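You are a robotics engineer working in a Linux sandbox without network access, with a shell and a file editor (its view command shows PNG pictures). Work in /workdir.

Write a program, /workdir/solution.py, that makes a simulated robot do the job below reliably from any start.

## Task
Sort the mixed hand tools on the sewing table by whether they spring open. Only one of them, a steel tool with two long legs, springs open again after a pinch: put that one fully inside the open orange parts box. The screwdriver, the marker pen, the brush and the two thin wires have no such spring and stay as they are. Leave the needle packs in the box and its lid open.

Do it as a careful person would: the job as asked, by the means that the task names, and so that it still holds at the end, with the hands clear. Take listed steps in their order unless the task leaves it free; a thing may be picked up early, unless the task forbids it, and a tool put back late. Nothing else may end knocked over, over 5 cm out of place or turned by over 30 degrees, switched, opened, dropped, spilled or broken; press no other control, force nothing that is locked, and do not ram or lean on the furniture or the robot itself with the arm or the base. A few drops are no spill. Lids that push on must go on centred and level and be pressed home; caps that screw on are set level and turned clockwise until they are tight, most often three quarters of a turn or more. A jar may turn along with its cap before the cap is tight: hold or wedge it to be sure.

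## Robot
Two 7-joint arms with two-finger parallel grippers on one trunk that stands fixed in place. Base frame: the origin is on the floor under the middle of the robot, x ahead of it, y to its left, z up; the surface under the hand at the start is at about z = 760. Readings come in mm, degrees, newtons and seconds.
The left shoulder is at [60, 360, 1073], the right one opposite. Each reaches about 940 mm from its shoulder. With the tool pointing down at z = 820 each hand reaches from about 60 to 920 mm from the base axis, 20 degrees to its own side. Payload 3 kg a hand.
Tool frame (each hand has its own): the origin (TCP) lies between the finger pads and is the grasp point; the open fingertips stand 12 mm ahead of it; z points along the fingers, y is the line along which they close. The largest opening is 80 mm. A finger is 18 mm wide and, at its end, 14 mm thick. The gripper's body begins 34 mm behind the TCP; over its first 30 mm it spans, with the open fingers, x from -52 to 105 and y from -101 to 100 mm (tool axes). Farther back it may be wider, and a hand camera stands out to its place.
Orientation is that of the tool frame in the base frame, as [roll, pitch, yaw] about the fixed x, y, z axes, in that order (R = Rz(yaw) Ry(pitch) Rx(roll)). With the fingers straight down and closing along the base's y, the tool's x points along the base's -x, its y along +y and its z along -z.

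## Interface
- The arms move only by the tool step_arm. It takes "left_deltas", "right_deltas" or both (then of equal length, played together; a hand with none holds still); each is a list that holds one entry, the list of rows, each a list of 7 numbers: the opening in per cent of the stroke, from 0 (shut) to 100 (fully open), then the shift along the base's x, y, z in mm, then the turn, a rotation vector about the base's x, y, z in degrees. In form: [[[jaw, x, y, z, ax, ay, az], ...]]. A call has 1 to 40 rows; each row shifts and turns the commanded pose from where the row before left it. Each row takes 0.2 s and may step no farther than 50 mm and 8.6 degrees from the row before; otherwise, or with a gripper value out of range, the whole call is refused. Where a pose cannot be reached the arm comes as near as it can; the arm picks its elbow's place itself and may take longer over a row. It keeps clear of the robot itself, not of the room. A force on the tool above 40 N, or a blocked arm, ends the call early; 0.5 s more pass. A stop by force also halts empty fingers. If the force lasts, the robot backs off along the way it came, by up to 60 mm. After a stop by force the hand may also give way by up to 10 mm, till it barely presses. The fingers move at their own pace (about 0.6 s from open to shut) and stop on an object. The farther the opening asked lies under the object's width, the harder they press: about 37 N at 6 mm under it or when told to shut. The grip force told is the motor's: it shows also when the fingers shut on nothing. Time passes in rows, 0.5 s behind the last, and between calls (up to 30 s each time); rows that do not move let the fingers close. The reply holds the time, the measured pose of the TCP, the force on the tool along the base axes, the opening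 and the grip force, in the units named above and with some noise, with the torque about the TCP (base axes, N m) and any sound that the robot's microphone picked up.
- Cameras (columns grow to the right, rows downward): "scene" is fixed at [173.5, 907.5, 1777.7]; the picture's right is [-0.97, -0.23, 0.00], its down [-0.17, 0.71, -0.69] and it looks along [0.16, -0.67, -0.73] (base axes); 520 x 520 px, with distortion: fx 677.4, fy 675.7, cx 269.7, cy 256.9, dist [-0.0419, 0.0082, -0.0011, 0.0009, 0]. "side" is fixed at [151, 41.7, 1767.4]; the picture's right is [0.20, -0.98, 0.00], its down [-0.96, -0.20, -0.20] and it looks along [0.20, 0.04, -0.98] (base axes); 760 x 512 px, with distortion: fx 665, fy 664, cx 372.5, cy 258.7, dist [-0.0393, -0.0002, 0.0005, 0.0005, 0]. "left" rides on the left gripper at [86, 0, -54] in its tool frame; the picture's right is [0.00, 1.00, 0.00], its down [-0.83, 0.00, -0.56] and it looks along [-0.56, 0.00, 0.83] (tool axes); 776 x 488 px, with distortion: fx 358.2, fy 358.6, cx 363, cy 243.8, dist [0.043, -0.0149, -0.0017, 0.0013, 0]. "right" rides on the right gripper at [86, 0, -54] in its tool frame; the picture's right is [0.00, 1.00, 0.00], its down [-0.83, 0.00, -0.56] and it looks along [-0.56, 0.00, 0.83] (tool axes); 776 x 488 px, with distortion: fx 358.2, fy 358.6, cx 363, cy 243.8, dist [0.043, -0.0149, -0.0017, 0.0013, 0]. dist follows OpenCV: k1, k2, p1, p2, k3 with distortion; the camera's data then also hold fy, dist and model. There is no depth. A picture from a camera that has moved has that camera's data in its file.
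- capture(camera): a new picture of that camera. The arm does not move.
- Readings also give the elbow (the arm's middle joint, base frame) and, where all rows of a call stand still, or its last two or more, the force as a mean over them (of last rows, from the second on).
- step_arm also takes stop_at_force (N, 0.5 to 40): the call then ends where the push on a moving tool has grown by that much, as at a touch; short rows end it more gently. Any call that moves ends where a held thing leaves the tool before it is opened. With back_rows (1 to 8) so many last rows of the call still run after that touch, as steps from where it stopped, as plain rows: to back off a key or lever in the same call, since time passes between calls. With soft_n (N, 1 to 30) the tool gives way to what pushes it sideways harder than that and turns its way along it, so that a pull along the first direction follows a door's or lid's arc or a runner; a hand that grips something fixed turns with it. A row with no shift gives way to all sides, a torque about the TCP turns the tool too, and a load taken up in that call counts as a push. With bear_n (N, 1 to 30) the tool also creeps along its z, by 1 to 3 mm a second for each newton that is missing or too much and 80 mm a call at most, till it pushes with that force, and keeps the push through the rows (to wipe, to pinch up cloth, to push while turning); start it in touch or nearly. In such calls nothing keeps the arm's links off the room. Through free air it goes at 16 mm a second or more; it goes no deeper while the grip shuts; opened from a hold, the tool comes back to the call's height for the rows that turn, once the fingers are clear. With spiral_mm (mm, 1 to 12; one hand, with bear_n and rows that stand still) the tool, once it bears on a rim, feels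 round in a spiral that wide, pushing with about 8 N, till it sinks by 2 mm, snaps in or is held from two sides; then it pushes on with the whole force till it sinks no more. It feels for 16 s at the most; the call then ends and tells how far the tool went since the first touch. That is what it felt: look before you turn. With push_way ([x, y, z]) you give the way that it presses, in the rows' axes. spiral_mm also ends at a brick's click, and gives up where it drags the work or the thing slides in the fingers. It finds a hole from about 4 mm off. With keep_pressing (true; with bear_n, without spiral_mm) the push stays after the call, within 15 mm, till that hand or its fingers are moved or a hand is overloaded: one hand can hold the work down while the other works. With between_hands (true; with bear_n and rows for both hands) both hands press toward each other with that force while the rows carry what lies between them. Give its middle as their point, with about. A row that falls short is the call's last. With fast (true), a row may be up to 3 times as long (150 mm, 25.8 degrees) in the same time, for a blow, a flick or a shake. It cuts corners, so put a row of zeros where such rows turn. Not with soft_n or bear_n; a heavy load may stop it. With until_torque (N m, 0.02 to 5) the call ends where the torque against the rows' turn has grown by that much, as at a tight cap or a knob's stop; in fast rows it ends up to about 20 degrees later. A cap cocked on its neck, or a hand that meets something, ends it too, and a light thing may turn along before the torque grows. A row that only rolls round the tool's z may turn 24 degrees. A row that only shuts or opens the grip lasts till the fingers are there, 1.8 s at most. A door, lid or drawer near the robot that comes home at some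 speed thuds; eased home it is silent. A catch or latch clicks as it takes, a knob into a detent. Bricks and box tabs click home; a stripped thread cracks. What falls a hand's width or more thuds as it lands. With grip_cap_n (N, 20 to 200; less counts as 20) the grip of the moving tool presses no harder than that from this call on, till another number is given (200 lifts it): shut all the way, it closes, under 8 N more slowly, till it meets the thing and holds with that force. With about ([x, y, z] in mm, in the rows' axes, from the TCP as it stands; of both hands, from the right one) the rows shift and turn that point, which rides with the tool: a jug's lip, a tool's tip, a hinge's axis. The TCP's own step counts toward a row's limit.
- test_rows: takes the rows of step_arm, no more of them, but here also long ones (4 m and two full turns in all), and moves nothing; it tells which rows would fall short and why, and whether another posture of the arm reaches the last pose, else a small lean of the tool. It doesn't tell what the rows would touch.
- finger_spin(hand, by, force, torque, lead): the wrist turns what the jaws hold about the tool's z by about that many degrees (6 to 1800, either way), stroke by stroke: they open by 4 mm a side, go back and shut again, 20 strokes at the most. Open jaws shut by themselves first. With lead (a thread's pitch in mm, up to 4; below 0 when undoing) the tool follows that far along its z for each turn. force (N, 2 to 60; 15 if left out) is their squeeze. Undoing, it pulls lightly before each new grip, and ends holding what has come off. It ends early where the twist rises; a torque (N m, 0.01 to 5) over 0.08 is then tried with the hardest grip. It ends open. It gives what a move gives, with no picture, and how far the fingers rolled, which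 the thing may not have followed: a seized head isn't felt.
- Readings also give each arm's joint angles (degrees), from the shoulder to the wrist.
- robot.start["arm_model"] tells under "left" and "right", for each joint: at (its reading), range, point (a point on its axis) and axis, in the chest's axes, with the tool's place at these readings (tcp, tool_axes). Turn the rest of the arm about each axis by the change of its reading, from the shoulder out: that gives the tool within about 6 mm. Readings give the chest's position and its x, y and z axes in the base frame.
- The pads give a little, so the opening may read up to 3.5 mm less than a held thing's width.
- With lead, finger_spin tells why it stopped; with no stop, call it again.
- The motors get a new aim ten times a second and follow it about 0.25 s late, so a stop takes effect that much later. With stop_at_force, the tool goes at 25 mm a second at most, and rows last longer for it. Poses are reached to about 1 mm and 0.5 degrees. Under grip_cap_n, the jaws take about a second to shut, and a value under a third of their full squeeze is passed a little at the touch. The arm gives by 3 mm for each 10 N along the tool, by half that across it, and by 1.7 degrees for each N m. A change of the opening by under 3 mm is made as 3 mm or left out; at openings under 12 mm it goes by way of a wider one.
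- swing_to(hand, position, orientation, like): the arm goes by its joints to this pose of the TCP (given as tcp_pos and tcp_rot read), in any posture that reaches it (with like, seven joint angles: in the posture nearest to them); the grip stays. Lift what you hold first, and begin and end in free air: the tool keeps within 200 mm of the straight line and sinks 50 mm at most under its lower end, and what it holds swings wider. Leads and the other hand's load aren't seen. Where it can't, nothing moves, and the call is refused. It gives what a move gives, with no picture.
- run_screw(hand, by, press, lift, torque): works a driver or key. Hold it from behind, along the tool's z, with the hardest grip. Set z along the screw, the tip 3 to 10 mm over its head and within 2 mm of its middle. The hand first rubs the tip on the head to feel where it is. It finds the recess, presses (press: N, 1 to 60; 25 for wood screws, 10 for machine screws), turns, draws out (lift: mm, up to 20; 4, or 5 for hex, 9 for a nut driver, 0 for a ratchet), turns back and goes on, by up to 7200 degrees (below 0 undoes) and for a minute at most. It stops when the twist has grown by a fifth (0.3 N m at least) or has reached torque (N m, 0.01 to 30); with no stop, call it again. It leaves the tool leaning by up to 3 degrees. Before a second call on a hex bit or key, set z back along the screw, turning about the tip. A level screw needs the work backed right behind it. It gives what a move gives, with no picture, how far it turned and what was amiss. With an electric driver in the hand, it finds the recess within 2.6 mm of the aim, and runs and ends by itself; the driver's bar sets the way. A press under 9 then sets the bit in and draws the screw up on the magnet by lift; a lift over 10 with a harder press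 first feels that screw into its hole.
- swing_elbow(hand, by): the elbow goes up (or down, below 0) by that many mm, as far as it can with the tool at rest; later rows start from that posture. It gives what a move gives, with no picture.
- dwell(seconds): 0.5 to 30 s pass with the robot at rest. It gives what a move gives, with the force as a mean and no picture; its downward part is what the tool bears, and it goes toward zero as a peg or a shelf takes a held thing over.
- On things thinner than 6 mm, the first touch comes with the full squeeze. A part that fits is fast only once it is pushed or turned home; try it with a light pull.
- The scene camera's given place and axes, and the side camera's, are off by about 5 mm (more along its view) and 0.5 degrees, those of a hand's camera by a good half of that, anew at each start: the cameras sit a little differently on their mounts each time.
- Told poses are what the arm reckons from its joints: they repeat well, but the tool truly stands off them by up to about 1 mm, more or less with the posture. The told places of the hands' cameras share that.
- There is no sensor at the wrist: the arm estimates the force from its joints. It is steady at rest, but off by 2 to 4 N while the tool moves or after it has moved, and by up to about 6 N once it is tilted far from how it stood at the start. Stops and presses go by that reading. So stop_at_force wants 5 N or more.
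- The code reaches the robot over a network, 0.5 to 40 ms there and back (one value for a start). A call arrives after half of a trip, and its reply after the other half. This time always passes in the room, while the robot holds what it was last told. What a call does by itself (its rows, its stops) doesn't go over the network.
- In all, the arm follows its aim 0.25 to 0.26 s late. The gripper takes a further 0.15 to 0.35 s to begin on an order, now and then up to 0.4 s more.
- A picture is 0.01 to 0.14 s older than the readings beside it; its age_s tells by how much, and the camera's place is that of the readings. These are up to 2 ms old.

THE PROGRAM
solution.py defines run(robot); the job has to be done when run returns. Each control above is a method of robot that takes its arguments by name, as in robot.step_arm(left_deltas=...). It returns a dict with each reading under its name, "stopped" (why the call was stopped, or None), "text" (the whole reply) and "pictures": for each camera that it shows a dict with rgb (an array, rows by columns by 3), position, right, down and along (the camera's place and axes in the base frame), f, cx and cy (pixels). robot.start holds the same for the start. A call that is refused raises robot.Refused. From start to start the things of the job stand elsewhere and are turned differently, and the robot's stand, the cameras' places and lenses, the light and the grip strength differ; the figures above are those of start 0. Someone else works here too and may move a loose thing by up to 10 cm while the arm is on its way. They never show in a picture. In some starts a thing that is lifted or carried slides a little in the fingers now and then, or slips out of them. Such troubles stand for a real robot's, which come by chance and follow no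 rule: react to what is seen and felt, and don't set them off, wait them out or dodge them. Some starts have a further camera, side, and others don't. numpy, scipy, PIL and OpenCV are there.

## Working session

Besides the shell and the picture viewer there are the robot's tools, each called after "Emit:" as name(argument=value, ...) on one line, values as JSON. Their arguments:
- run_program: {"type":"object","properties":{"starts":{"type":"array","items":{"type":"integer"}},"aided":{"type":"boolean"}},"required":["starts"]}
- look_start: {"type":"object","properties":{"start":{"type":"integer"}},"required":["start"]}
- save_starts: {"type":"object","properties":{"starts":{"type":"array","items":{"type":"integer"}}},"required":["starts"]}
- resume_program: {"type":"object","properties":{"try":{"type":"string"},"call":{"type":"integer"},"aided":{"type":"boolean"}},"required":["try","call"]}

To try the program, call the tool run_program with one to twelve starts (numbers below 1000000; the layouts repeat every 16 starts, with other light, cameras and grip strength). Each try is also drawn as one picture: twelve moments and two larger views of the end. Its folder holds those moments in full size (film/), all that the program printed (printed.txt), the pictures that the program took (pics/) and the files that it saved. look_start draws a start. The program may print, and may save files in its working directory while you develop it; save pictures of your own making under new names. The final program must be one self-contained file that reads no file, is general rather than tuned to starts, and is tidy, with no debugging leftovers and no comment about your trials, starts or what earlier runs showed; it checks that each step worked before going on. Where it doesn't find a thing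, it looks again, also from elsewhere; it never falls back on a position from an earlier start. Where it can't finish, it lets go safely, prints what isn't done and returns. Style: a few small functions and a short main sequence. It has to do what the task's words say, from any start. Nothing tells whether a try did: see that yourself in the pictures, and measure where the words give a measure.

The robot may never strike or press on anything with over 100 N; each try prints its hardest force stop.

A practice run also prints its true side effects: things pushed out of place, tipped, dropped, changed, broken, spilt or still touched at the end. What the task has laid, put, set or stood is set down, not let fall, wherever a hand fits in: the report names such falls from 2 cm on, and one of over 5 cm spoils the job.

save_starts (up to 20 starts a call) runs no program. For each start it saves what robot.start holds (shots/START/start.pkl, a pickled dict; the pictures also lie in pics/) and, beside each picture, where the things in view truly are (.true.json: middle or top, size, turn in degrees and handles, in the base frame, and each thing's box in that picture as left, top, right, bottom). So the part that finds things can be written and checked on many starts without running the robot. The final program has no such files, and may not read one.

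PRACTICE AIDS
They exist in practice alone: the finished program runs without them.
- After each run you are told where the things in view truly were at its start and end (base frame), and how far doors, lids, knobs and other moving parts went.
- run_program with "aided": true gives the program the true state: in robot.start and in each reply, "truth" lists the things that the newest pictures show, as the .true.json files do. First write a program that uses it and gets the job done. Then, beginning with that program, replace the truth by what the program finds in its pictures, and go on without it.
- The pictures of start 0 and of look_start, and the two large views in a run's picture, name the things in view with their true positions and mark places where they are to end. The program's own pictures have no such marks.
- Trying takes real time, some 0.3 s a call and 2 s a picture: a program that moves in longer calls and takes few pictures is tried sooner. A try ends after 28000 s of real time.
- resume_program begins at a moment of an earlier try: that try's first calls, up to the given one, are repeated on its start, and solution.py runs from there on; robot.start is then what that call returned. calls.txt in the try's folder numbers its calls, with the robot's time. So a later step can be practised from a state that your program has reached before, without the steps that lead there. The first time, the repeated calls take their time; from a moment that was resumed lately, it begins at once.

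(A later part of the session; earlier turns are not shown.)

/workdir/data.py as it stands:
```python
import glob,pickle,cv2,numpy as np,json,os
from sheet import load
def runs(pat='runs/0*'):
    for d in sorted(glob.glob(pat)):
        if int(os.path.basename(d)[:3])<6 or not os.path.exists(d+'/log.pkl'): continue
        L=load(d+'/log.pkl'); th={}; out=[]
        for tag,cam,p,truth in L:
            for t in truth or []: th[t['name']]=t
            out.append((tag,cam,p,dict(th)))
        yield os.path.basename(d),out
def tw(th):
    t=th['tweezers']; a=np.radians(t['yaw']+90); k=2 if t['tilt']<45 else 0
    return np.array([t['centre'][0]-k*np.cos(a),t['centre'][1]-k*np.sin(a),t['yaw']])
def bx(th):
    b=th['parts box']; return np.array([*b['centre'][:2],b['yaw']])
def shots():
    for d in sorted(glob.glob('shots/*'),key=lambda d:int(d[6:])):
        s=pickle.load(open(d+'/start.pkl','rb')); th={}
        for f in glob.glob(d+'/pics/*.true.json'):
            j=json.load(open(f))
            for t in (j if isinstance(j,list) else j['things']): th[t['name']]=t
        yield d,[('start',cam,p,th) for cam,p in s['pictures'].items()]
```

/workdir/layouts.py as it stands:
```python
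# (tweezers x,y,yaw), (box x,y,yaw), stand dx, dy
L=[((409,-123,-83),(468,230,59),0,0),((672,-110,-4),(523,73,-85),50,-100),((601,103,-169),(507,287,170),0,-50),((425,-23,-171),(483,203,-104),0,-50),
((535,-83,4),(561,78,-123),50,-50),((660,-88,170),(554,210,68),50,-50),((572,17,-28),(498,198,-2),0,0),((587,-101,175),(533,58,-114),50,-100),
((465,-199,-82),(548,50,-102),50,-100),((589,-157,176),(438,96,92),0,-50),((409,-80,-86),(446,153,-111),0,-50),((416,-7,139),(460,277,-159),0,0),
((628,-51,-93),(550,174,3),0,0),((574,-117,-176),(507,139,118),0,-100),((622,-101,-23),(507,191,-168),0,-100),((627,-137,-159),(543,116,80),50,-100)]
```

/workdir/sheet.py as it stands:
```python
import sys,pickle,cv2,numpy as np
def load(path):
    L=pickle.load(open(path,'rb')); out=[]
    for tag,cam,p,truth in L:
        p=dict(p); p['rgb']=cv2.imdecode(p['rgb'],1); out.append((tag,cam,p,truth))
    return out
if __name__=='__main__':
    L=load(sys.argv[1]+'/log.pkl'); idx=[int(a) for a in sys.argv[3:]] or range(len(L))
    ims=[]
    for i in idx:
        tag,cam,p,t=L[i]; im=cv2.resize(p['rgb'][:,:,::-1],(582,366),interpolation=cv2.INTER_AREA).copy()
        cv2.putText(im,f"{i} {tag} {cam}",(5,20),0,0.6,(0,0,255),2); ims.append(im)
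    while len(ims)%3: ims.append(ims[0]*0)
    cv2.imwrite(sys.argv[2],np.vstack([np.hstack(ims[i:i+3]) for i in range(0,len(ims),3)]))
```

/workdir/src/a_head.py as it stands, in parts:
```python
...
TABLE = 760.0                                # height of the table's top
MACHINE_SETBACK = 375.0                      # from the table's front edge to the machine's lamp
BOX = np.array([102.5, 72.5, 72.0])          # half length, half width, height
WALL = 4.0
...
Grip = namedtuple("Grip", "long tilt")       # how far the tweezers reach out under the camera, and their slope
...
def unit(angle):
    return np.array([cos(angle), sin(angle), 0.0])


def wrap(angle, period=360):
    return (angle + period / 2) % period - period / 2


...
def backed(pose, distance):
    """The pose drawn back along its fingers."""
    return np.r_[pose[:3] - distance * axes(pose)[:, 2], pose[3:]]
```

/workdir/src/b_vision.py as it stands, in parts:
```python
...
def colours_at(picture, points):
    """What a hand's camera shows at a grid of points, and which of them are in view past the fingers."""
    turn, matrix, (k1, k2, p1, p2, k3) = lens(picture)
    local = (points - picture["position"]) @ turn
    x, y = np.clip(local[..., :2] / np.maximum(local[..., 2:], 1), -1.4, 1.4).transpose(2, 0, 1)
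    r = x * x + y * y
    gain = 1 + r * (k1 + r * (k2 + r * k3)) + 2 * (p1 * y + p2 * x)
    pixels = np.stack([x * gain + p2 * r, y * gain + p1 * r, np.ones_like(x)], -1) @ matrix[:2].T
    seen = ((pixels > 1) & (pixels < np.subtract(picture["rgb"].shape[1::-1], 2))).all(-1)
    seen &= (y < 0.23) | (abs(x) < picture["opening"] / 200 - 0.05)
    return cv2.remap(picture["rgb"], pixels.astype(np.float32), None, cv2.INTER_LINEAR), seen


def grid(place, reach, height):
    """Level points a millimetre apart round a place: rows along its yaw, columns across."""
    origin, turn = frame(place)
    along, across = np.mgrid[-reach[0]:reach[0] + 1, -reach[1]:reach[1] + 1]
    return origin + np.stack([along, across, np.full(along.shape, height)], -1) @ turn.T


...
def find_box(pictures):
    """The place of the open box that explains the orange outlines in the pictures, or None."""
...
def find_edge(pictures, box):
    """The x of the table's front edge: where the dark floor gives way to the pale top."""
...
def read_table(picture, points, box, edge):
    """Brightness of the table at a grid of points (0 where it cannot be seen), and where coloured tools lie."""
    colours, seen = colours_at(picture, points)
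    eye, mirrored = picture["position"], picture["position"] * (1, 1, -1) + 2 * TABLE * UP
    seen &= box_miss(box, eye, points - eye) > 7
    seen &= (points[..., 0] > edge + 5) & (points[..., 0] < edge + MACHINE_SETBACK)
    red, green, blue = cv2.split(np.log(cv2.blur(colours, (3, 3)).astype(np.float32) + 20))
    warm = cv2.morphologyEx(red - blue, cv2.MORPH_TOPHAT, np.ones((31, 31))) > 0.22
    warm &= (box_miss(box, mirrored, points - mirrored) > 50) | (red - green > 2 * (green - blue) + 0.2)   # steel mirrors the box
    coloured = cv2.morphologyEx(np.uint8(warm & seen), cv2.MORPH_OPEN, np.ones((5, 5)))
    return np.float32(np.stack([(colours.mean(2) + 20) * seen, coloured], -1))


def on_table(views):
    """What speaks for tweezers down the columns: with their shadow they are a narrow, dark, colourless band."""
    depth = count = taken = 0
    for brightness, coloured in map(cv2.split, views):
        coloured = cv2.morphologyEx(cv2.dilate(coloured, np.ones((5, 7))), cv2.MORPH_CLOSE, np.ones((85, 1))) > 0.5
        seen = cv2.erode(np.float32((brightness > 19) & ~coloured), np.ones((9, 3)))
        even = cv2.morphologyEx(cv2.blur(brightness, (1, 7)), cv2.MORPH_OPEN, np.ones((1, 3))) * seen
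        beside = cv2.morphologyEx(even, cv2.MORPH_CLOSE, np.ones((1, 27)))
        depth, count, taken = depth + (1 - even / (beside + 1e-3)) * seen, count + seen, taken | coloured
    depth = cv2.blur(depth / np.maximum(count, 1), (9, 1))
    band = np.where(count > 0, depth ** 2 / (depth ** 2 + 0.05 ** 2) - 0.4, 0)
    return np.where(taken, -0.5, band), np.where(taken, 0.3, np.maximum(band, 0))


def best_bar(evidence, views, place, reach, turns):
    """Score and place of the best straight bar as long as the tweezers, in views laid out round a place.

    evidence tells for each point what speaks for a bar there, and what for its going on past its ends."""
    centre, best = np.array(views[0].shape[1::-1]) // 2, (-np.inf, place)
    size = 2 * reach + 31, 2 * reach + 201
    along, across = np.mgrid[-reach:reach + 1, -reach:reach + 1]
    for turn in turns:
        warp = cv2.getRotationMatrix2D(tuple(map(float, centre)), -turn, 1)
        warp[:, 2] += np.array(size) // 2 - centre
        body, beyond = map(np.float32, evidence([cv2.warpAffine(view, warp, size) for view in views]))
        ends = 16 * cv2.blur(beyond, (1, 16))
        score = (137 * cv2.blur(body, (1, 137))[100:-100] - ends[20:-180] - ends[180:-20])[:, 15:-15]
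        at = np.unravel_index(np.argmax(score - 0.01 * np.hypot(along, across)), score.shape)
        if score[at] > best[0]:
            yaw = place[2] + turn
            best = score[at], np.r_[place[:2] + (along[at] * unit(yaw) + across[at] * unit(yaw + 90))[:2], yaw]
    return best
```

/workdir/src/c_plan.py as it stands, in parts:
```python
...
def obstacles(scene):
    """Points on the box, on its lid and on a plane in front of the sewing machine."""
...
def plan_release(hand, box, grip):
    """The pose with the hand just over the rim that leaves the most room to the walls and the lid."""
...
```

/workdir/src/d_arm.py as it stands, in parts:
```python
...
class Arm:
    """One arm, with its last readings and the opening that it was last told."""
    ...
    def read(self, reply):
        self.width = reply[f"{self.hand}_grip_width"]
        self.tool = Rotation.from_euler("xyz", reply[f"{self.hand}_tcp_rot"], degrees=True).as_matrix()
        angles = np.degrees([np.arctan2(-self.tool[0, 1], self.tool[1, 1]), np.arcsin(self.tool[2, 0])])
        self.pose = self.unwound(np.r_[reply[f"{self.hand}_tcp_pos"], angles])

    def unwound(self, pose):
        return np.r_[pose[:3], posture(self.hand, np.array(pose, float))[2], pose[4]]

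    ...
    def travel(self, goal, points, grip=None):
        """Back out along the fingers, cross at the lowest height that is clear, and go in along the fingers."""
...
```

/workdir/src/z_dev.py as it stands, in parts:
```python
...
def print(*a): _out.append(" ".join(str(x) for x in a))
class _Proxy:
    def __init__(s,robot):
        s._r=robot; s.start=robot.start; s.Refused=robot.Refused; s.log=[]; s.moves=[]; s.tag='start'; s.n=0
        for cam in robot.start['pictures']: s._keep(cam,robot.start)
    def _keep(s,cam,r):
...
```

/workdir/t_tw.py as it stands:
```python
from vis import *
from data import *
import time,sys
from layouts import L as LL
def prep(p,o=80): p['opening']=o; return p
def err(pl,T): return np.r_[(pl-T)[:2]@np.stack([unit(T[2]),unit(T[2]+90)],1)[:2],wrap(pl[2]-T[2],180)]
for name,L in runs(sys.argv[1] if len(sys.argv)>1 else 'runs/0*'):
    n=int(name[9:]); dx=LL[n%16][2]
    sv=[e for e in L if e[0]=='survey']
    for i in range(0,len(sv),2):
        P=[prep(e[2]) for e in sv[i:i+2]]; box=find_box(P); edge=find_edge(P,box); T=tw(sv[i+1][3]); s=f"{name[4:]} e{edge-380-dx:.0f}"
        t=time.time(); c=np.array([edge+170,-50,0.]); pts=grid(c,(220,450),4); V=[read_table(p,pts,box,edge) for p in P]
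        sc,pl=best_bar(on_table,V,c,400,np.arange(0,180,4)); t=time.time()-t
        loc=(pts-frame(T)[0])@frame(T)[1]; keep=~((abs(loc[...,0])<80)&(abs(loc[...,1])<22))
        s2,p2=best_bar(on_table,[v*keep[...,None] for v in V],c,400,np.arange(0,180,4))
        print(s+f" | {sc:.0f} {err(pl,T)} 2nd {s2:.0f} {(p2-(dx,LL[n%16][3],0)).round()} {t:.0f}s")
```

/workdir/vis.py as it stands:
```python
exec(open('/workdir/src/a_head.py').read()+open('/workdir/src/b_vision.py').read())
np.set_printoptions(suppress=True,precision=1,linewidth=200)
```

View /workdir/v/a.png

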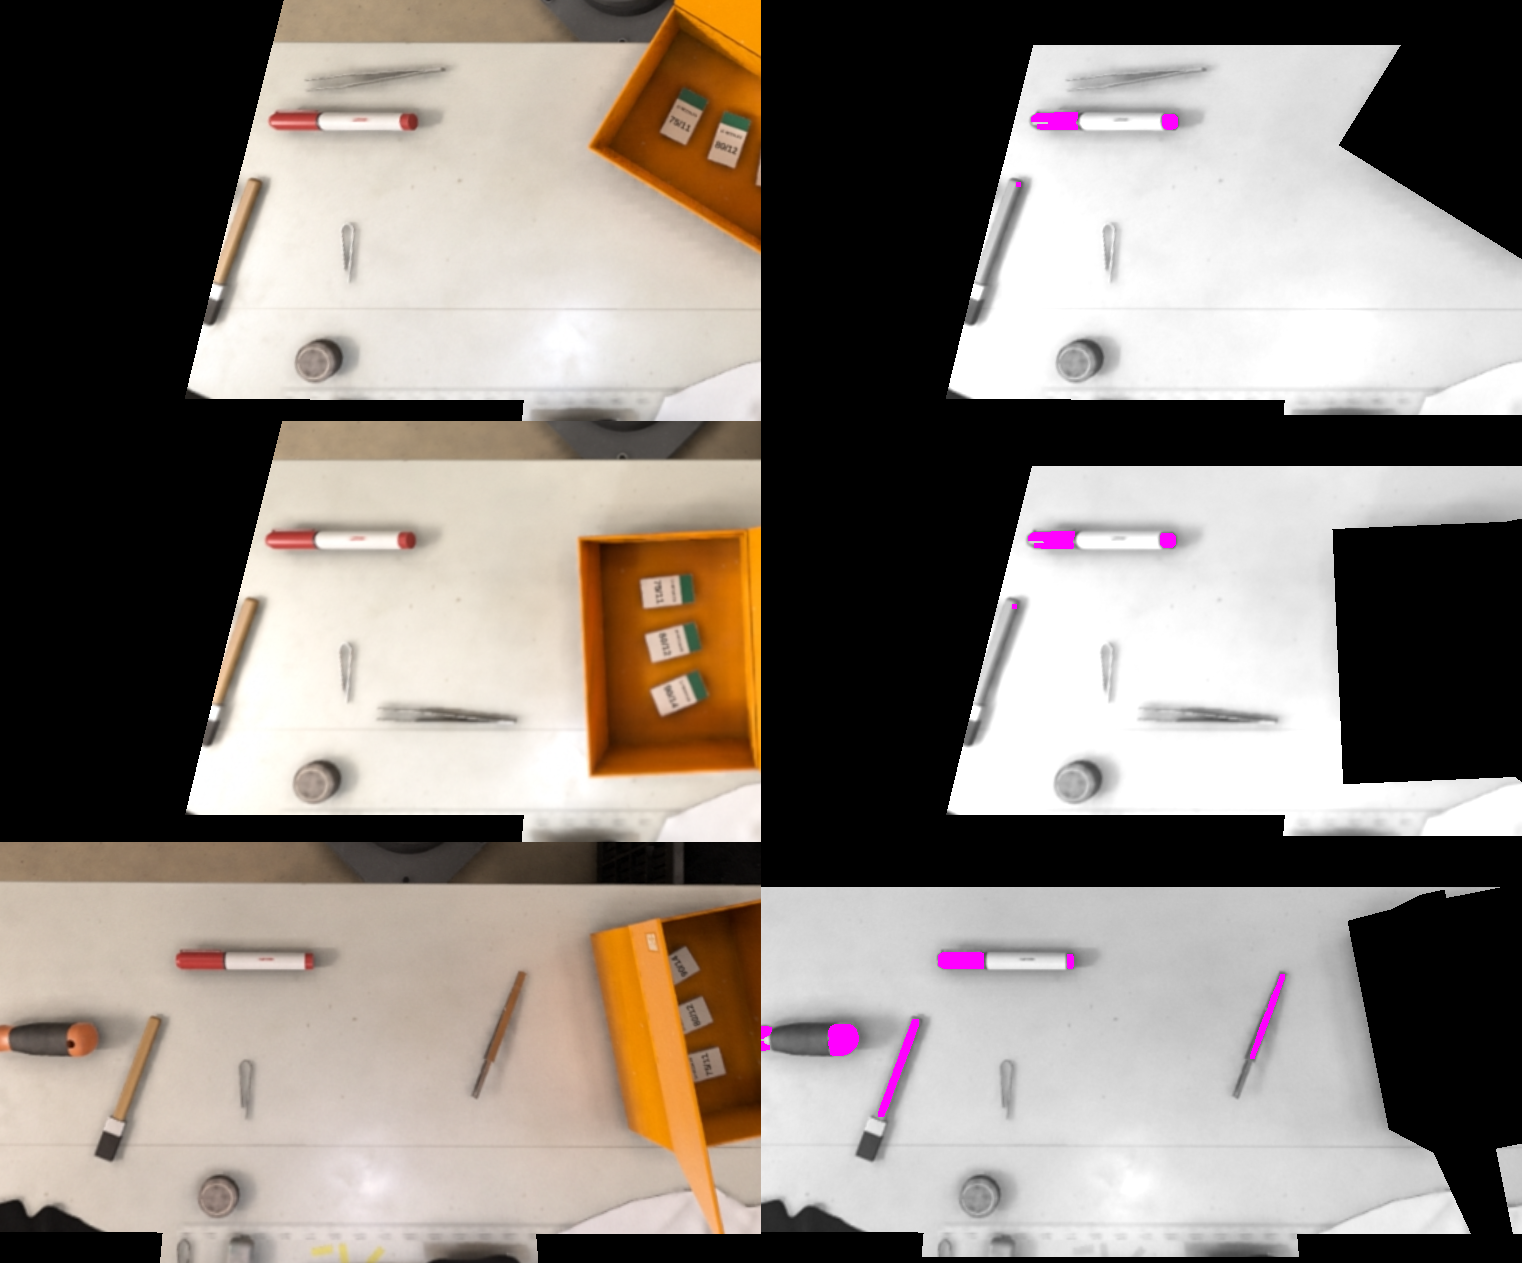

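```bash
cd /workdir; cat > t_ev.py <<'E'
from vis import *
from data import *
import sys
def panel(P,box,edge,place):
    pts=grid(place,(110,45),4); V=[read_table(p,pts,box,edge) for p in P]; body,_=on_table(V); ims=[]
    for p,v in zip(P,V):
        col,seen=colours_at(p,pts); a=(col*seen[...,None])[:,:,::-1].copy(); ims.append(a)
    e=np.zeros_like(a); e[...,1]=np.clip(body*400,0,255); e[...,2]=np.clip(-body*400,0,255); ims.append(e)
    return cv2.resize(np.hstack(ims),None,fx=1.5,fy=1.5)
if __name__=='__main__':
  R=dict(runs()); out=[]
  for nm,i,pl in (('006_start7',0,(645,-367,160)),('006_start9',0,(599,-313,160)),('007_start35',2,None),('007_start40',0,None)):
    sv=[e for e in R[nm] if e[0]=='survey'][i:i+2]; P=[e[2] for e in sv]
    for p in P: p['opening']=80
    box=find_box(P); out.append(panel(P,box,find_edge(P,box),np.array(pl if pl else tw(sv[1][3]),float)))
  cv2.imwrite('v/a.png',np.hstack(out))
E
python t_ev.py
```

```text
(no output)
```

View /workdir/v/a.png

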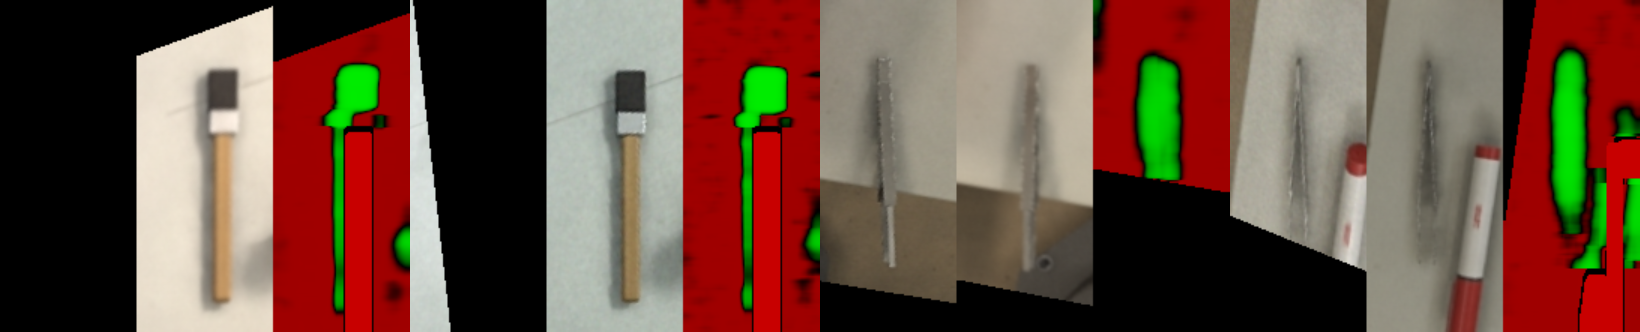

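```bash
cd /workdir; python - <<'E'
s=open('src/b_vision.py').read()
s=s.replace("(points[..., 0] < edge + MACHINE_SETBACK)","(points[..., 0] < edge + FREE_DEPTH)")
a=s.index('def on_table'); b=s.index('def best_bar')
s=s[:a]+'''def dark_band(views):
    """What speaks for tweezers down the columns: with their shadow they are a narrow, dark, colourless band."""
    depth = count = taken = 0
    for brightness, coloured in map(cv2.split, views):
        seen = cv2.erode(np.float32(brightness > 19), np.ones((9, 3)))
        even = cv2.morphologyEx(cv2.blur(brightness, (1, 7)), cv2.MORPH_OPEN, np.ones((1, 3))) * seen
        beside = cv2.morphologyEx(even, cv2.MORPH_CLOSE, np.ones((1, 27)))
        depth, count, taken = depth + (1 - even / (beside + 1e-3)) * seen, count + seen, np.maximum(taken, coloured)
    depth = cv2.blur(depth / np.maximum(count, 1), (9, 1))
    band = np.where(count > 0, depth ** 2 / (depth ** 2 + 0.05 ** 2) - 0.4, 0)
    taken = cv2.morphologyEx(cv2.dilate(taken, np.ones((5, 7))), cv2.MORPH_CLOSE, np.ones((85, 1)))
    band = np.where(cv2.dilate(taken, np.ones((1, 21))) > 0.5, np.minimum(band, 0), band)
    return np.where(taken > 0.5, -0.5, band), np.where(taken > 0.5, 0.3, np.maximum(band, 0))


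def sharp_edges(views):
    """What speaks for the legs themselves down the columns, as against their soft shadow."""
    brightness, coloured = cv2.split(views[0])
    seen = cv2.erode(np.float32((brightness > 19) & (coloured < 0.5)), np.ones((7, 9)))
    logs = np.log(cv2.blur(brightness, (1, 5)) + 1)
    edges = abs(logs - cv2.GaussianBlur(logs, (7, 1), 1.5)) * seen
    edges = cv2.blur(cv2.blur(edges, (13, 1)), (3, 1))
    floor = K0 * np.median(edges[seen > 0]) + K1
    body = (edges / (edges + floor) - 0.5) * seen
    return body, np.maximum(body, 0)
K0,K1=2,0.003


'''+s[b:]
open('src/b_vision.py','w').write(s)
s=open('src/a_head.py').read()
s=s.replace("MACHINE_SETBACK = 375.0  ","FREE_DEPTH = 355.0                           # of the bare table, from its front edge\nMACHINE_SETBACK = 382.0  ")
open('src/a_head.py','w').write(s)
E
sed -i 's/on_table/dark_band/g' t_tw.py t_ev.py
cat > t_look.py <<'E'
from vis import *
import vis
from data import *
import sys,pickle
from layouts import L as LL
def err(pl,T): return np.r_[(pl-T)[:2]@np.stack([unit(T[2]),unit(T[2]+90)],1)[:2],wrap(pl[2]-T[2],180)]
def off(p):
    g=cv2.GaussianBlur(np.log(p['rgb'].mean(2)+20).astype(np.float32),(0,0),1.2)
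    top=int(p['cy']+0.3*p['f']); e=cv2.Sobel(g,-1,1,0)[top:]; e=np.sqrt(np.minimum(abs(e),0.5)); e-=cv2.blur(e,(31,1))
    c=int(p['cx']); S=np.arange(-40,41)
    sc=[(e[:,c+s-300:c+s][:,::-1]*e[:,c+s+1:c+s+301]).sum() for s in S]
    return (c+S[np.argmax(sc)]-p['cx'])/p['f']*75
rng=np.random.default_rng(0); D=[]
for name,L in runs():
    n=int(name[9:]); edge=LL[n%16][2]+371
    for k,(tag,cam,p,th) in enumerate(L):
        if tag!='look': continue
        p.setdefault('opening',22); p['position']=p['position']-off(p)*p['right']; T=tw(th); g=T+rng.normal(0,1,3)*(5,5,2)
        pts=grid(g,(140,70),5); V=[read_table(p,pts,bx(th),edge)]
        vis_len=(read_table(p,grid(T,(68,0),5),bx(th),edge)[...,0]>0).sum()
        if vis_len<60: continue
        sc,pl=best_bar(dark_band,V,g,30,range(-12,13,2))
        D.append((name[4:],k,th['tweezers']['tilt'],vis_len,sc,err(pl,T),pl,T,[read_table(p,grid(pl,(130,45),6),bx(th),edge)]))
def rep(E): E=abs(np.array(E)); return f"rms {np.sqrt((E**2).mean(0))} max {E.max(0)}"
print(len(D),'coarse',rep([d[5] for d in D]),'scores',np.sort([round(d[4]) for d in D])[:12])
for vis.K0,vis.K1 in ((2,.003),(2,.001),(3,.002),(2,.006),(4,.004)):
    F=[best_bar(sharp_edges,d[8],d[6],25,np.arange(-5,5.1,1)) for d in D]; E=[err(f[1],d[7]) for f,d in zip(F,D)]
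    print(vis.K0,vis.K1,rep(E),np.sort([round(f[0]) for f in F])[:8])
    if (vis.K0,vis.K1)==(2,.003):
        for d,e,f in zip(D,E,F):
            if abs(e[0])>7 or abs(e[1])>2.5 or abs(e[2])>3 or d[4]<40: print('  ',d[:4],round(d[4]),d[5],e,round(f[0]))
E
python t_look.py; python t_tw.py | cut -d'|' -f2 | tr '\n' '|'
```

```text
72 coarse rms [8.5 3.3 3. ] max [29.8 11.6 11.8] scores [33 33 35 37 39 40 41 47 47 48 50 50]
2 0.003 rms [6.2 2.4 2.3] max [28.9 10.8  9.8] [18 18 18 21 21 22 22 22]
   ('start7', 3, 0, np.int64(87)) 47 [-8.  -2.  -3.3] [-7.2  5.1  1.7] 34
   ('start7', 4, 90, np.int64(137)) 75 [-4.8  6.  -1.4] [-1.8  4.9 -2.4] 53
   ('start7', 6, 90, np.int64(116)) 55 [-11.1  -3.5   5.5] [ 2.8 -2.2  5.5] 32
   ('start32', 9, 0, np.int64(90)) 39 [15.6 -0.9  0.7] [ 7.6 -0.   0.7] 22
   ('start32', 10, 0, np.int64(88)) 40 [ 7.9 -1.4 -0.4] [ 2.9 -1.3 -1.4] 21
   ('start34', 8, 0, np.int64(137)) 79 [ 4.1  1.9 -0.7] [ 3.1  2.9 -0.7] 59
   ('start34', 9, 0, np.int64(130)) 71 [0.6 2.4 1.4] [-1.3  4.5 -2.6] 55
   ('start34', 10, 90, np.int64(137)) 79 [ 3.5  5.5 -2.4] [ 5.5  5.4 -2.4] 56
   ('start34', 11, 90, np.int64(115)) 63 [ 2.8 -5.7  3.9] [ 1.7 -2.8  1.9] 43
   ('start34', 12, 90, np.int64(115)) 55 [-13.2  -6.9   4.4] [-7.4 -2.5  3.4] 36
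   ('start35', 15, 90, np.int64(74)) 33 [-4.9 -4.1  5.4] [-4.9 -1.1  1.4] 18
   ('start35', 16, 90, np.int64(75)) 33 [ 0.  -7.   1.1] [-0.1 -2.   1.1] 23
   ('start36', 8, 0, np.int64(137)) 78 [-1.5  4.4 -1.9] [-0.5  3.4 -0.9] 43
   ('start36', 9, 0, np.int64(105)) 54 [0.5 3.  1.3] [ 0.5  3.  -0.7] 35
   ('start36', 10, 0, np.int64(137)) 78 [-0.7  4.8 -2. ] [-0.8  3.8 -1. ] 46
   ('start36', 11, 0, np.int64(116)) 65 [-1.8  3.7 -2.3] [ 3.1  2.5 -2.3] 35
   ('start40', 9, 0, np.int64(64)) 37 [-8.9  2.5  2.5] [-3.8  1.7  2.5] 18
   ('start40', 10, 0, np.int64(62)) 35 [-7.2 -2.6 -3.1] [ 1.8 -3.  -3.1] 21
   ('start42', 8, 0, np.int64(112)) 62 [ 2.7 -1.9  2.3] [ 1.7 -3.   2.3] 35
   ('start42', 9, 0, np.int64(113)) 55 [-8.1 -0.4  0.7] [-9.1 -2.4  0.7] 30
   ('start43', 9, 0, np.int64(72)) 41 [  8.2   1.9 -11.8] [-1.2  0.5 -9.8] 18
   ('start46', 11, 0, np.int64(111)) 61 [ 1.7  1.8 -3.3] [ 4.6  0.6 -3.3] 38
   ('start46', 12, 0, np.int64(111)) 52 [29.8 -2.3 -6.9] [28.9  0.7 -1.9] 36
   ('start46', 19, 0, np.int64(98)) 50 [-21.2   1.3  -0.8] [-18.1  -0.6   2.2] 35
   ('start46', 26, 90, np.int64(84)) 55 [-4.5 11.6  6.7] [-3.4 10.8  9.7] 31
   ('start46', 29, 90, np.int64(113)) 47 [-18.7   3.7  -3.2] [ 4.3  1.5 -3.2] 29
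   ('start46', 36, 90, np.int64(114)) 53 [2.8 2.6 1.5] [ 2.8  2.6 -1.5] 33
   ('start46', 9, 0, np.int64(109)) 56 [-24.5  -6.   -0.9] [-24.5  -5.   -0.9] 35
   ('start46', 10, 0, np.int64(113)) 65 [-7.9  0.1  0.3] [-5.9 -3.9  0.3] 42
   ('start46', 12, 0, np.int64(110)) 58 [10.  -4.1 -7. ] [ 9.1 -1.1 -2. ] 31
2 0.001 rms [6.2 2.6 2.5] max [28.9 11.8 10.7] [20 21 21 22 24 24 24 25]
3 0.002 rms [6.9 2.6 2.3] max [28.9 10.9  9.8] [14 15 15 16 16 18 18 20]
2 0.006 rms [6.7 2.5 2.3] max [28.9 10.9  8.7] [15 15 16 17 18 19 19 19]
4 0.004 rms [8.2 2.6 2.2] max [28.9 10.9  9.8] [ 6  8 11 12 12 12 13 16]
 77 [ 2.6 -2.8  1. ] 2nd 35 [ 438. -104.   80.] 4s| 79 [ 0.3 -3.4  0. ] 2nd 32 [694. 241. 108.] 4s| 73 [-6.4 -5.  -1. ] 2nd 31 [ 520. -459.  100.] 4s| 68 [-6.   2.1  0. ] 2nd 27 [679. 340.  80.] 4s| 77 [-4.9  2.2 -2. ] 2nd 29 [679. 340.  80.] 4s| 79 [ 4.6  0.4 -3. ] 2nd 23 [ 586. -260.  160.] 4s| 65 [-5.6 -2.6  3. ] 2nd 22 [ 590. -262.  160.] 4s| 41 [-5.4 -2.1  2. ] 2nd 22 [ 590. -262.  160.] 3s| 77 [-3.8  2.2  0. ] 2nd 24 [439. -97.  80.] 4s| 77 [ 3.7 -1.8  2. ] 2nd 26 [ 437. -113.   80.] 4s| 77 [-7.7  1.8 -4. ] 2nd 42 [ 524. -459.  100.] 4s| 57 [-13.4  -0.6  -2. ] 2nd 27 [688. 270. 104.] 4s| 77 [-4.9  0.2  2. ] 2nd 26 [ 431. -102.  100.] 4s| 65 [1.3 0.6 5. ] 2nd 34 [ 527. -458.  100.] 3s| 77 [ 0.1 -1.   1. ] 2nd 36 [ 527. -459.  100.] 3s| 73 [-0.4 -0.5 -1. ] 2nd 25 [ 633. -156.  168.] 3s| 78 [ 3.8 -2.7 -2. ] 2nd 25 [687. 348.  76.] 4s| 79 [ 7.5 -4.2  2. ] 2nd 24 [686. 344.  76.] 2s| 75 [ 5.3 -3.2 -1. ] 2nd 24 [ 634. -156.  168.] 3s| 65 [-7.   3.1  0. ] 2nd 25 [679. 339.  80.] 4s| 74 [-1.4 -0.5 -1. ] 2nd 24 [ 633. -156.  168.] 4s| 70 [ 3.8 -3.   0. ] 2nd 24 [ 634. -156.  168.] 4s|
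```

```bash
cd /workdir; cat > t_ev2.py <<'E'
from vis import *
from data import *
from layouts import L as LL
import sys
R=dict(runs()); out=[]
for a in sys.argv[1:]:
    nm,k=a.split(':'); tag,cam,p,th=R[nm][int(k)]; p.setdefault('opening',22); T=tw(th); edge=LL[int(nm[9:])%16][2]+371
    pts=grid(T,(105,28),6); v=read_table(p,pts,bx(th),edge); col,seen=colours_at(p,pts); im=(col*seen[...,None])[:,:,::-1].copy(); ims=[im]
    for f in (dark_band,sharp_edges):
        body,_=f([v]); e=np.zeros_like(im); e[...,1]=np.clip(body*500,0,255); e[...,2]=np.clip(-body*400,0,255); ims.append(e)
    ims=[cv2.resize(i,None,fx=1.7,fy=1.7,interpolation=cv2.INTER_CUBIC) for i in ims]
    for i in ims:
        for r in (37,173): cv2.circle(i,(48,int(r*1.7)),2,(255,0,255),-1)
    o=np.hstack(ims); cv2.putText(o,a[9:],(2,14),0,0.5,(255,0,0),1); out.append(o)
while len(out)%6: out.append(out[0]*0)
cv2.imwrite('v/a.png',np.vstack([np.hstack(out[i:i+6]) for i in range(0,len(out),6)]))
E
python t_ev2.py 007_start46:12 007_start46:19 007_start46:26 007_start46:29 008_start46:9 008_start46:12 006_start7:3 006_start7:4 007_start34:9 007_start34:10 007_start36:10 007_start42:9
```

```text
(no output)
```

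View /workdir/v/a.png

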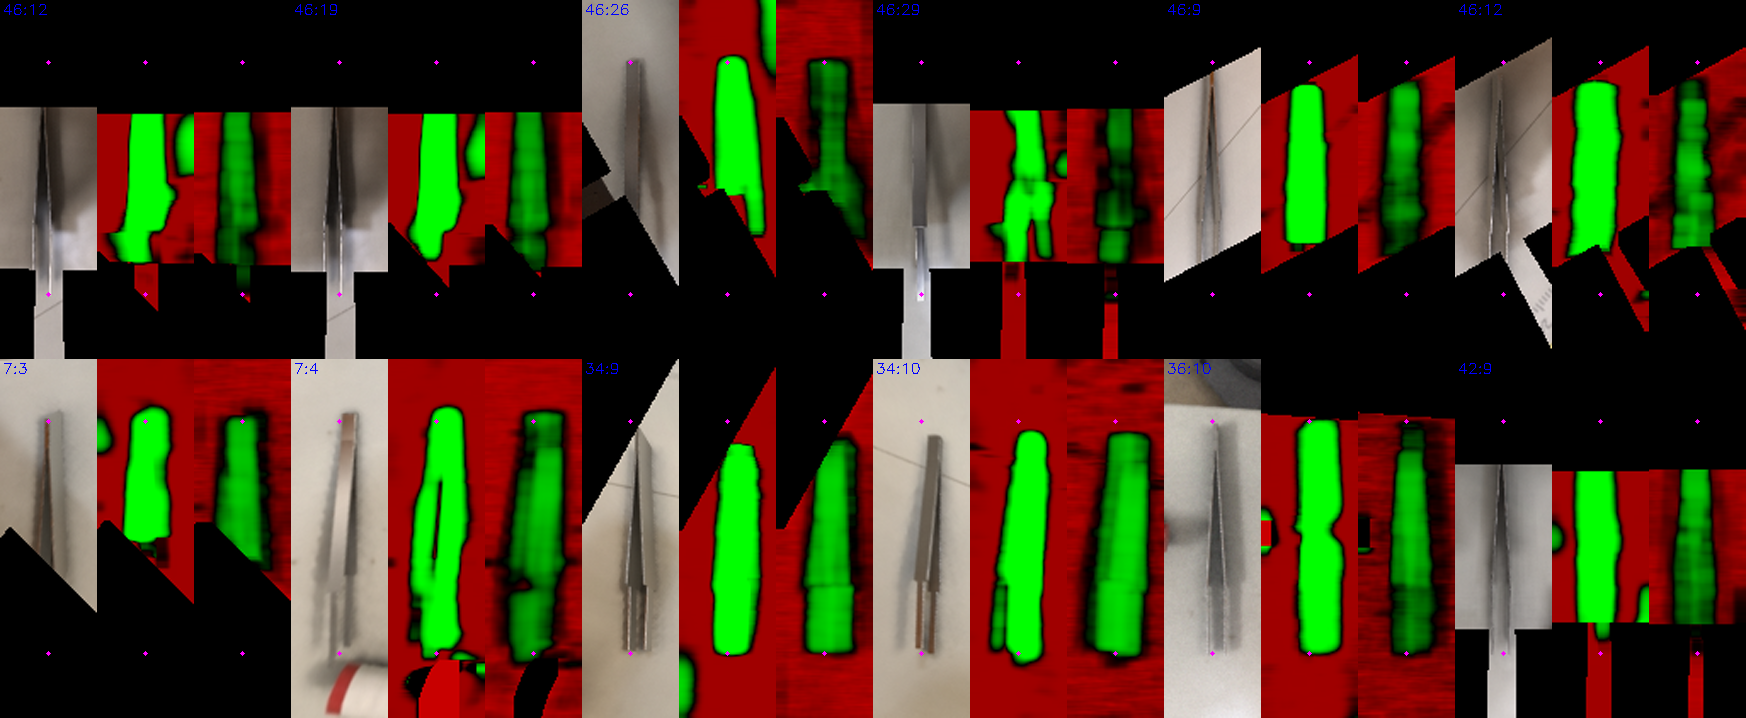

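```bash
cd /workdir; python - <<'E'
s=open('src/b_vision.py').read()
s=s.replace("floor = K0 * np.median(edges[seen > 0]) + K1","floor = 2 * np.median(edges[seen > 0] if seen.any() else 0) + 0.003").replace("K0,K1=2,0.003\n","")
s=s.replace("def best_bar(evidence, views, place, reach, turns):",'''def grey_line(views):
    """What speaks for steel down the columns of a view of the box's orange floor; the needle packs tell nothing."""
    grey, inside = cv2.split(views[0])
    grey = cv2.blur(grey, (1, 5))
    packs = cv2.morphologyEx(grey, cv2.MORPH_OPEN, cv2.getStructuringElement(cv2.MORPH_ELLIPSE, (21, 21)))
    line = cv2.blur(cv2.morphologyEx(grey, cv2.MORPH_TOPHAT, np.ones((1, 21))), (11, 1))
    body = np.where(cv2.dilate(packs, np.ones((9, 9))) > 0.3, 0, line / (line + 0.04) - 0.5)
    return np.where(inside > 0.5, body, -1), 0 * body


def best_bar(evidence, views, place, reach, turns, pull=0.0):''')
s=s.replace('''        at = np.unravel_index(np.argmax(score - 0.01 * np.hypot(along, across)), score.shape)
''','''        score -= pull * np.hypot(along, across)
        at = np.unravel_index(score.argmax(), score.shape)
''')
s+='''

def lies_in_box(picture, box):
    """Whether the tweezers show on the floor of the box with their whole length."""
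    reach = (BOX[:2] - WALL).astype(int)
    colours, seen = colours_at(picture, grid(box, reach, 11))
    grey = np.minimum((colours[..., 2] + 5.0) / (colours[..., 0] + 25.0), 0.6)
    return best_bar(grey_line, [np.float32(np.stack([grey, seen], -1))], box, 70, range(0, 180, 3))
'''
open('src/b_vision.py','w').write(s)
E
cat > t_in.py <<'E'
from vis import *
from data import *
pos=[];neg=[];ims=[]
for name,L in runs():
    sv=[e[2] for e in L if e[0]=='survey'][:2]
    for p in sv: p['opening']=80
    box=find_box(sv); neg.append(round(lies_in_box(sv[0],box)[0]))
    for tag,cam,p,th in L:
        if tag=='check':
            p['opening']=80; s,pl=lies_in_box(p,box); T=tw(th); pos.append((name[9:],th['tweezers']['tilt'],round(s),round(np.hypot(*(pl-T)[:2])),round(wrap(pl[2]-T[2],180))))
            ims.append(colours_at(p,grid(box,(105,75),11))[0][:,:,::-1])
print(pos); print(neg)
cv2.imwrite('v/a.png',cv2.resize(np.vstack([np.hstack(ims[:7]),np.hstack(ims[7:14])]),None,fx=1.5,fy=1.5))
E
python t_in.py
```

```text
[('32', 0, 25, 3, 0), ('33', 90, 30, 2, -2), ('34', 90, 16, 27, 0), ('35', 90, 26, 2, 0), ('36', 0, 22, 1, -2), ('37', 90, 32, 4, -1), ('38', 0, 19, 4, 3), ('40', 0, 14, 5, 0), ('42', 11, 23, 3, -5), ('43', 0, 15, 3, 3), ('44', 90, 32, 2, -2), ('46', 90, 21, 3, 0), ('33', 0, 18, 3, 5), ('46', 90, 21, 2, -1)]
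[-1, -4, -5, -3, -6, -6, 24, -5, -5, -3, -5, -4, -4, -5, -4, -6]
```

View /workdir/v/a.png

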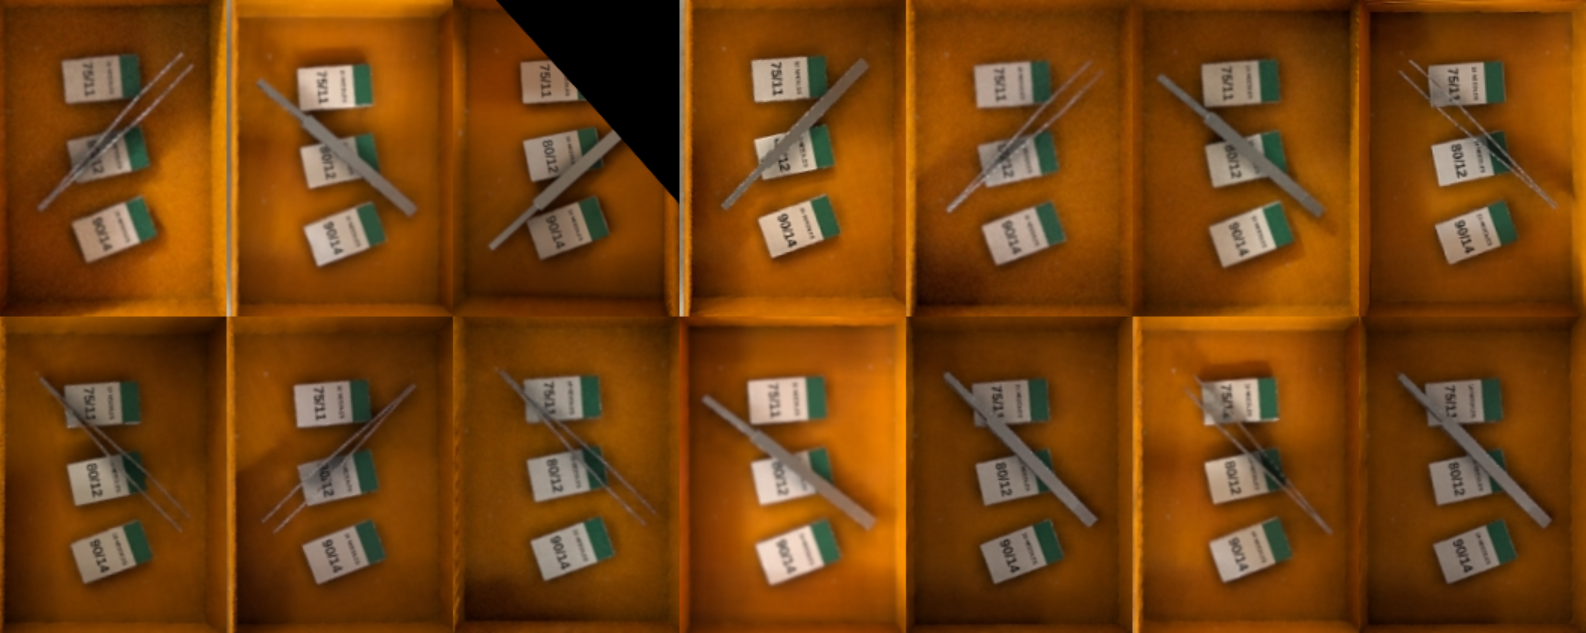

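```bash
cd /workdir; cat src/a_head.py src/b_truth.py src/c_plan.py src/d_arm.py > solution.py; cat >> solution.py <<'E'
def run(robot):
    arm=Arm(robot,'left'); arm.opening=0.0
    class S: box=np.array([523,73,-85.]); edge=437
    g=Grip(110.5,14); plan=plan_release('left',S.box,g); print(arm.pose,robot.start['left_joint angles'],robot.start['left_elbow'])
    print(arm.travel(arm.unwound(backed(plan.pose,90)),obstacles(S),g),arm.pose)
E
cat src/z_dev.py | sed "s/for cam in robot.start\['pictures'\]/for cam in robot.start.get('pictures',{})/" >> solution.py
```

```text
(no output)
```

Emit:
resume_program(try="runs/007_start33", call=42, aided=true)

```text
start 33: the program ran to its end; ended at 59 s after 1 calls; force stops 1, the hardest at 40 N; side effects: tweezers is still touched; tweezers arm is still touched; picture: runs/010_start33/film.png
truly, at the start (base frame, mm): tweezers middle [672.0, -110.0, 764.0], turned -4.0 degrees; parts box middle [523.0, 73.0, 796.0], turned -85.0 degrees; parts box lid middle [627.0, 82.0, 901.0], turned to 115.0 degrees (shut 0.0, open 115.0); lower looper tension knob middle [858.0, -295.0, 937.0], turned to 0.0 degrees (shut -120.0, open 120.0); machine thread middle [908.0, -385.0, 1065.0]; upper looper tension knob middle [858.0, -263.0, 937.0], turned to 0.0 degrees (shut -120.0, open 120.0); right needle tension knob middle [858.0, -231.0, 937.0], turned to 0.0 degrees (shut -120.0, open 120.0); lamp head middle [852.0, -122.0, 1086.0], turned to 0.0 degrees (shut -50.0, open 50.0); needle magnet middle [904.0, -365.0, 988.0], turned -70.0 degrees; left needle tension knob middle [858.0, -199.0, 937.0], turned to 0.0 degrees (shut -120.0, open 120.0); machine thread middle [942.0, -357.0, 1065.0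]; lint brush middle [630.0, -367.0, 763.0], turned -20.0 degrees; lamp neck middle [947.0, -232.0, 1052.0], turned to 0.0 degrees (shut -25.0, open 70.0); threading wire middle [631.0, -252.0, 762.0], turned -90.0 degrees; needle pack middle [515.0, 122.0, 767.0], turned -81.0 degrees; elastic roll middle [738.0, -276.0, 766.0], turned -90.0 degrees
truly, at the end (base frame, mm): tweezers middle [598.0, -106.0, 874.0], turned -27.0 degrees; parts box middle [523.0, 73.0, 796.0], turned -85.0 degrees; tweezers arm middle [595.0, -107.0, 875.0], turned to 4.4 degrees (shut 0.0, open 4.0); threading wire middle [631.0, -252.0, 762.0], turned -90.0 degrees; parts box lid middle [627.0, 82.0, 901.0], turned to 115.0 degrees (shut 0.0, open 115.0); elastic roll middle [738.0, -276.0, 766.0], turned -90.0 degrees; needle pack middle [531.0, 24.0, 767.0], turned -65.0 degrees; marker pen middle [500.0, -250.0, 769.0], turned -90.0 degrees; cloth trimming middle [822.0, -168.0, 766.0]; cloth trimming middle [830.0, -168.0, 766.0]; trimmings tray middle [834.0, -168.0, 766.0], turned -90.0 degrees; cloth trimming middle [838.0, -168.0, 766.0]; left needle tension knob middle [858.0, -199.0, 937.0], turned to 0.0 degrees (shut -120.0, open 120.0); collar middle [833.0, -19.0, 802.0], its own corners [[818.0, 7.0, 761.0], [801.0, -64.0, 771.0], [868.0, -66.0, 826.0], [888.0, 24.0, 763.0]], 67% lying open; cloth trimming middle [846.0, -168.0, 766.0]; taped pin magnet middle [808.0, -255.0, 768.0], turned -96.0 degrees
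truly, parts that move: parts box lid turns from 0 (shut) to 115 (open) degrees: 115 at the start, 115 to 115 on the way, 115 at the end; lower looper tension knob turns from -120 (shut) to 120 (open) degrees: 0 at the start, 0 to 0 on the way, 0 at the end; upper looper tension knob turns from -120 (shut) to 120 (open) degrees: 0 at the start, 0 to 0 on the way, 0 at the end; right needle tension knob turns from -120 (shut) to 120 (open) degrees: 0 at the start, 0 to 0 on the way, 0 at the end; lamp head turns from -50 (shut) to 50 (open) degrees: 0 at the start, 0 to 0 on the way, 0 at the end; left needle tension knob turns from -120 (shut) to 120 (open) degrees: 0 at the start, 0 to 0 on the way, 0 at the end; lamp neck turns from -25 (shut) to 70 (open) degrees: 0 at the start, 0 to 0 on the way, 0 at the end; tweezers arm turns from 0 (shut) to 4 (open) degrees: -0 at the start, -0 to 4.4 on the way, 4.4 at the end
```

```bash
cd /workdir; cat runs/010_start33/out.txt; ls runs/010_start33/film; python - <<'E'
import pickle
for n,k,r in pickle.load(open('/workdir/runs/010_start33/moves.pkl','rb')): print(r['text'][:900]); print([[round(x,1) for x in row] for row in k['left_deltas'][0][:9]])
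E
```

```text
[ 621.9 -119.8  813.3  -26.    14.2] [32.3, 66.3, 14.6, 50.6, -10.2, 78.2, 17.2] [321.0, 171.1, 1127.0]
False [ 638.1 -125.6  884.9  -26.    14.1]
cpu 0.370712647
00_0s.png
01_7s.png
02_13s.png
03_19s.png
04_25s.png
05_32s.png
06_32s.png
07_38s.png
08_44s.png
09_49s.png
10_55s.png
11_59s.png
time: 59.0
left_tcp_pos: [638.1, -125.6, 884.9]
left_tcp_rot: [-179.9, -14.1, 154.0]
left_ft_force: [-0.3, 2.2, -0.2]
left_torque: [-0.21, 0.07, -0.22]
left_grip_width: 3.9
left_grasp_force: 19.9
left_joint angles: [35.2, 72.4, 13.8, 28.1, -9.5, 93.8, 15.5]
left_elbow: [315.0, 156.0, 1092.1]
left hand out of reach, approached as far as the arm can: row 3 (row 3: the arm is stretched; short by 5.0 mm and 0.0 degrees)
right_tcp_pos: [379.6, -599.8, 1150.4]
right_tcp_rot: [-179.7, -0.1, -179.5]
right_ft_force: [-0.1, -0.2, 0.3]
right_torque: [0.19, -0.11, -0.08]
right_grip_width: 80.1
right_grasp_force: 0.0
right_joint angles: [-9.7, -31.6, -22.5, 135.4, -12.3, 74.4, -26.3]
right_elbow: [-44.0, -374.0, 1381.8]
left joints allow a turn about the tool's z of: [230.0, -100.0]
chest position: [0.1, -0.0, 1073.3]
chest axes: [[1.0, 0.0, -0.0001], [0.0, 1.0, -0.0001], [0.0001, 0.0001, 1.0]]
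stops
[[0.0, 5.8, -2.8, 25.6, 0.0, -0.0, -0.0], [0.0, 5.8, -2.8, 25.6, 0.0, 0.0, 0.0], [0.0, 5.8, -2.8, 25.6, 0.0, -0.0, 0.0], [0.0, 0.0, 0.0, 0.0, 0.0, 0.0, 0.0], [0.0, -4.4, 7.4, 0.1, -0.2, -0.4, -5.9], [0.0, -4.4, 7.4, 0.1, -0.2, -0.4, -5.9], [0.0, -4.4, 7.4, 0.1, -0.3, -0.3, -5.9], [0.0, -4.4, 7.4, 0.1, -0.3, -0.3, -5.9], [0.0, -4.4, 7.4, 0.1, -0.3, -0.3, -5.9]]
```

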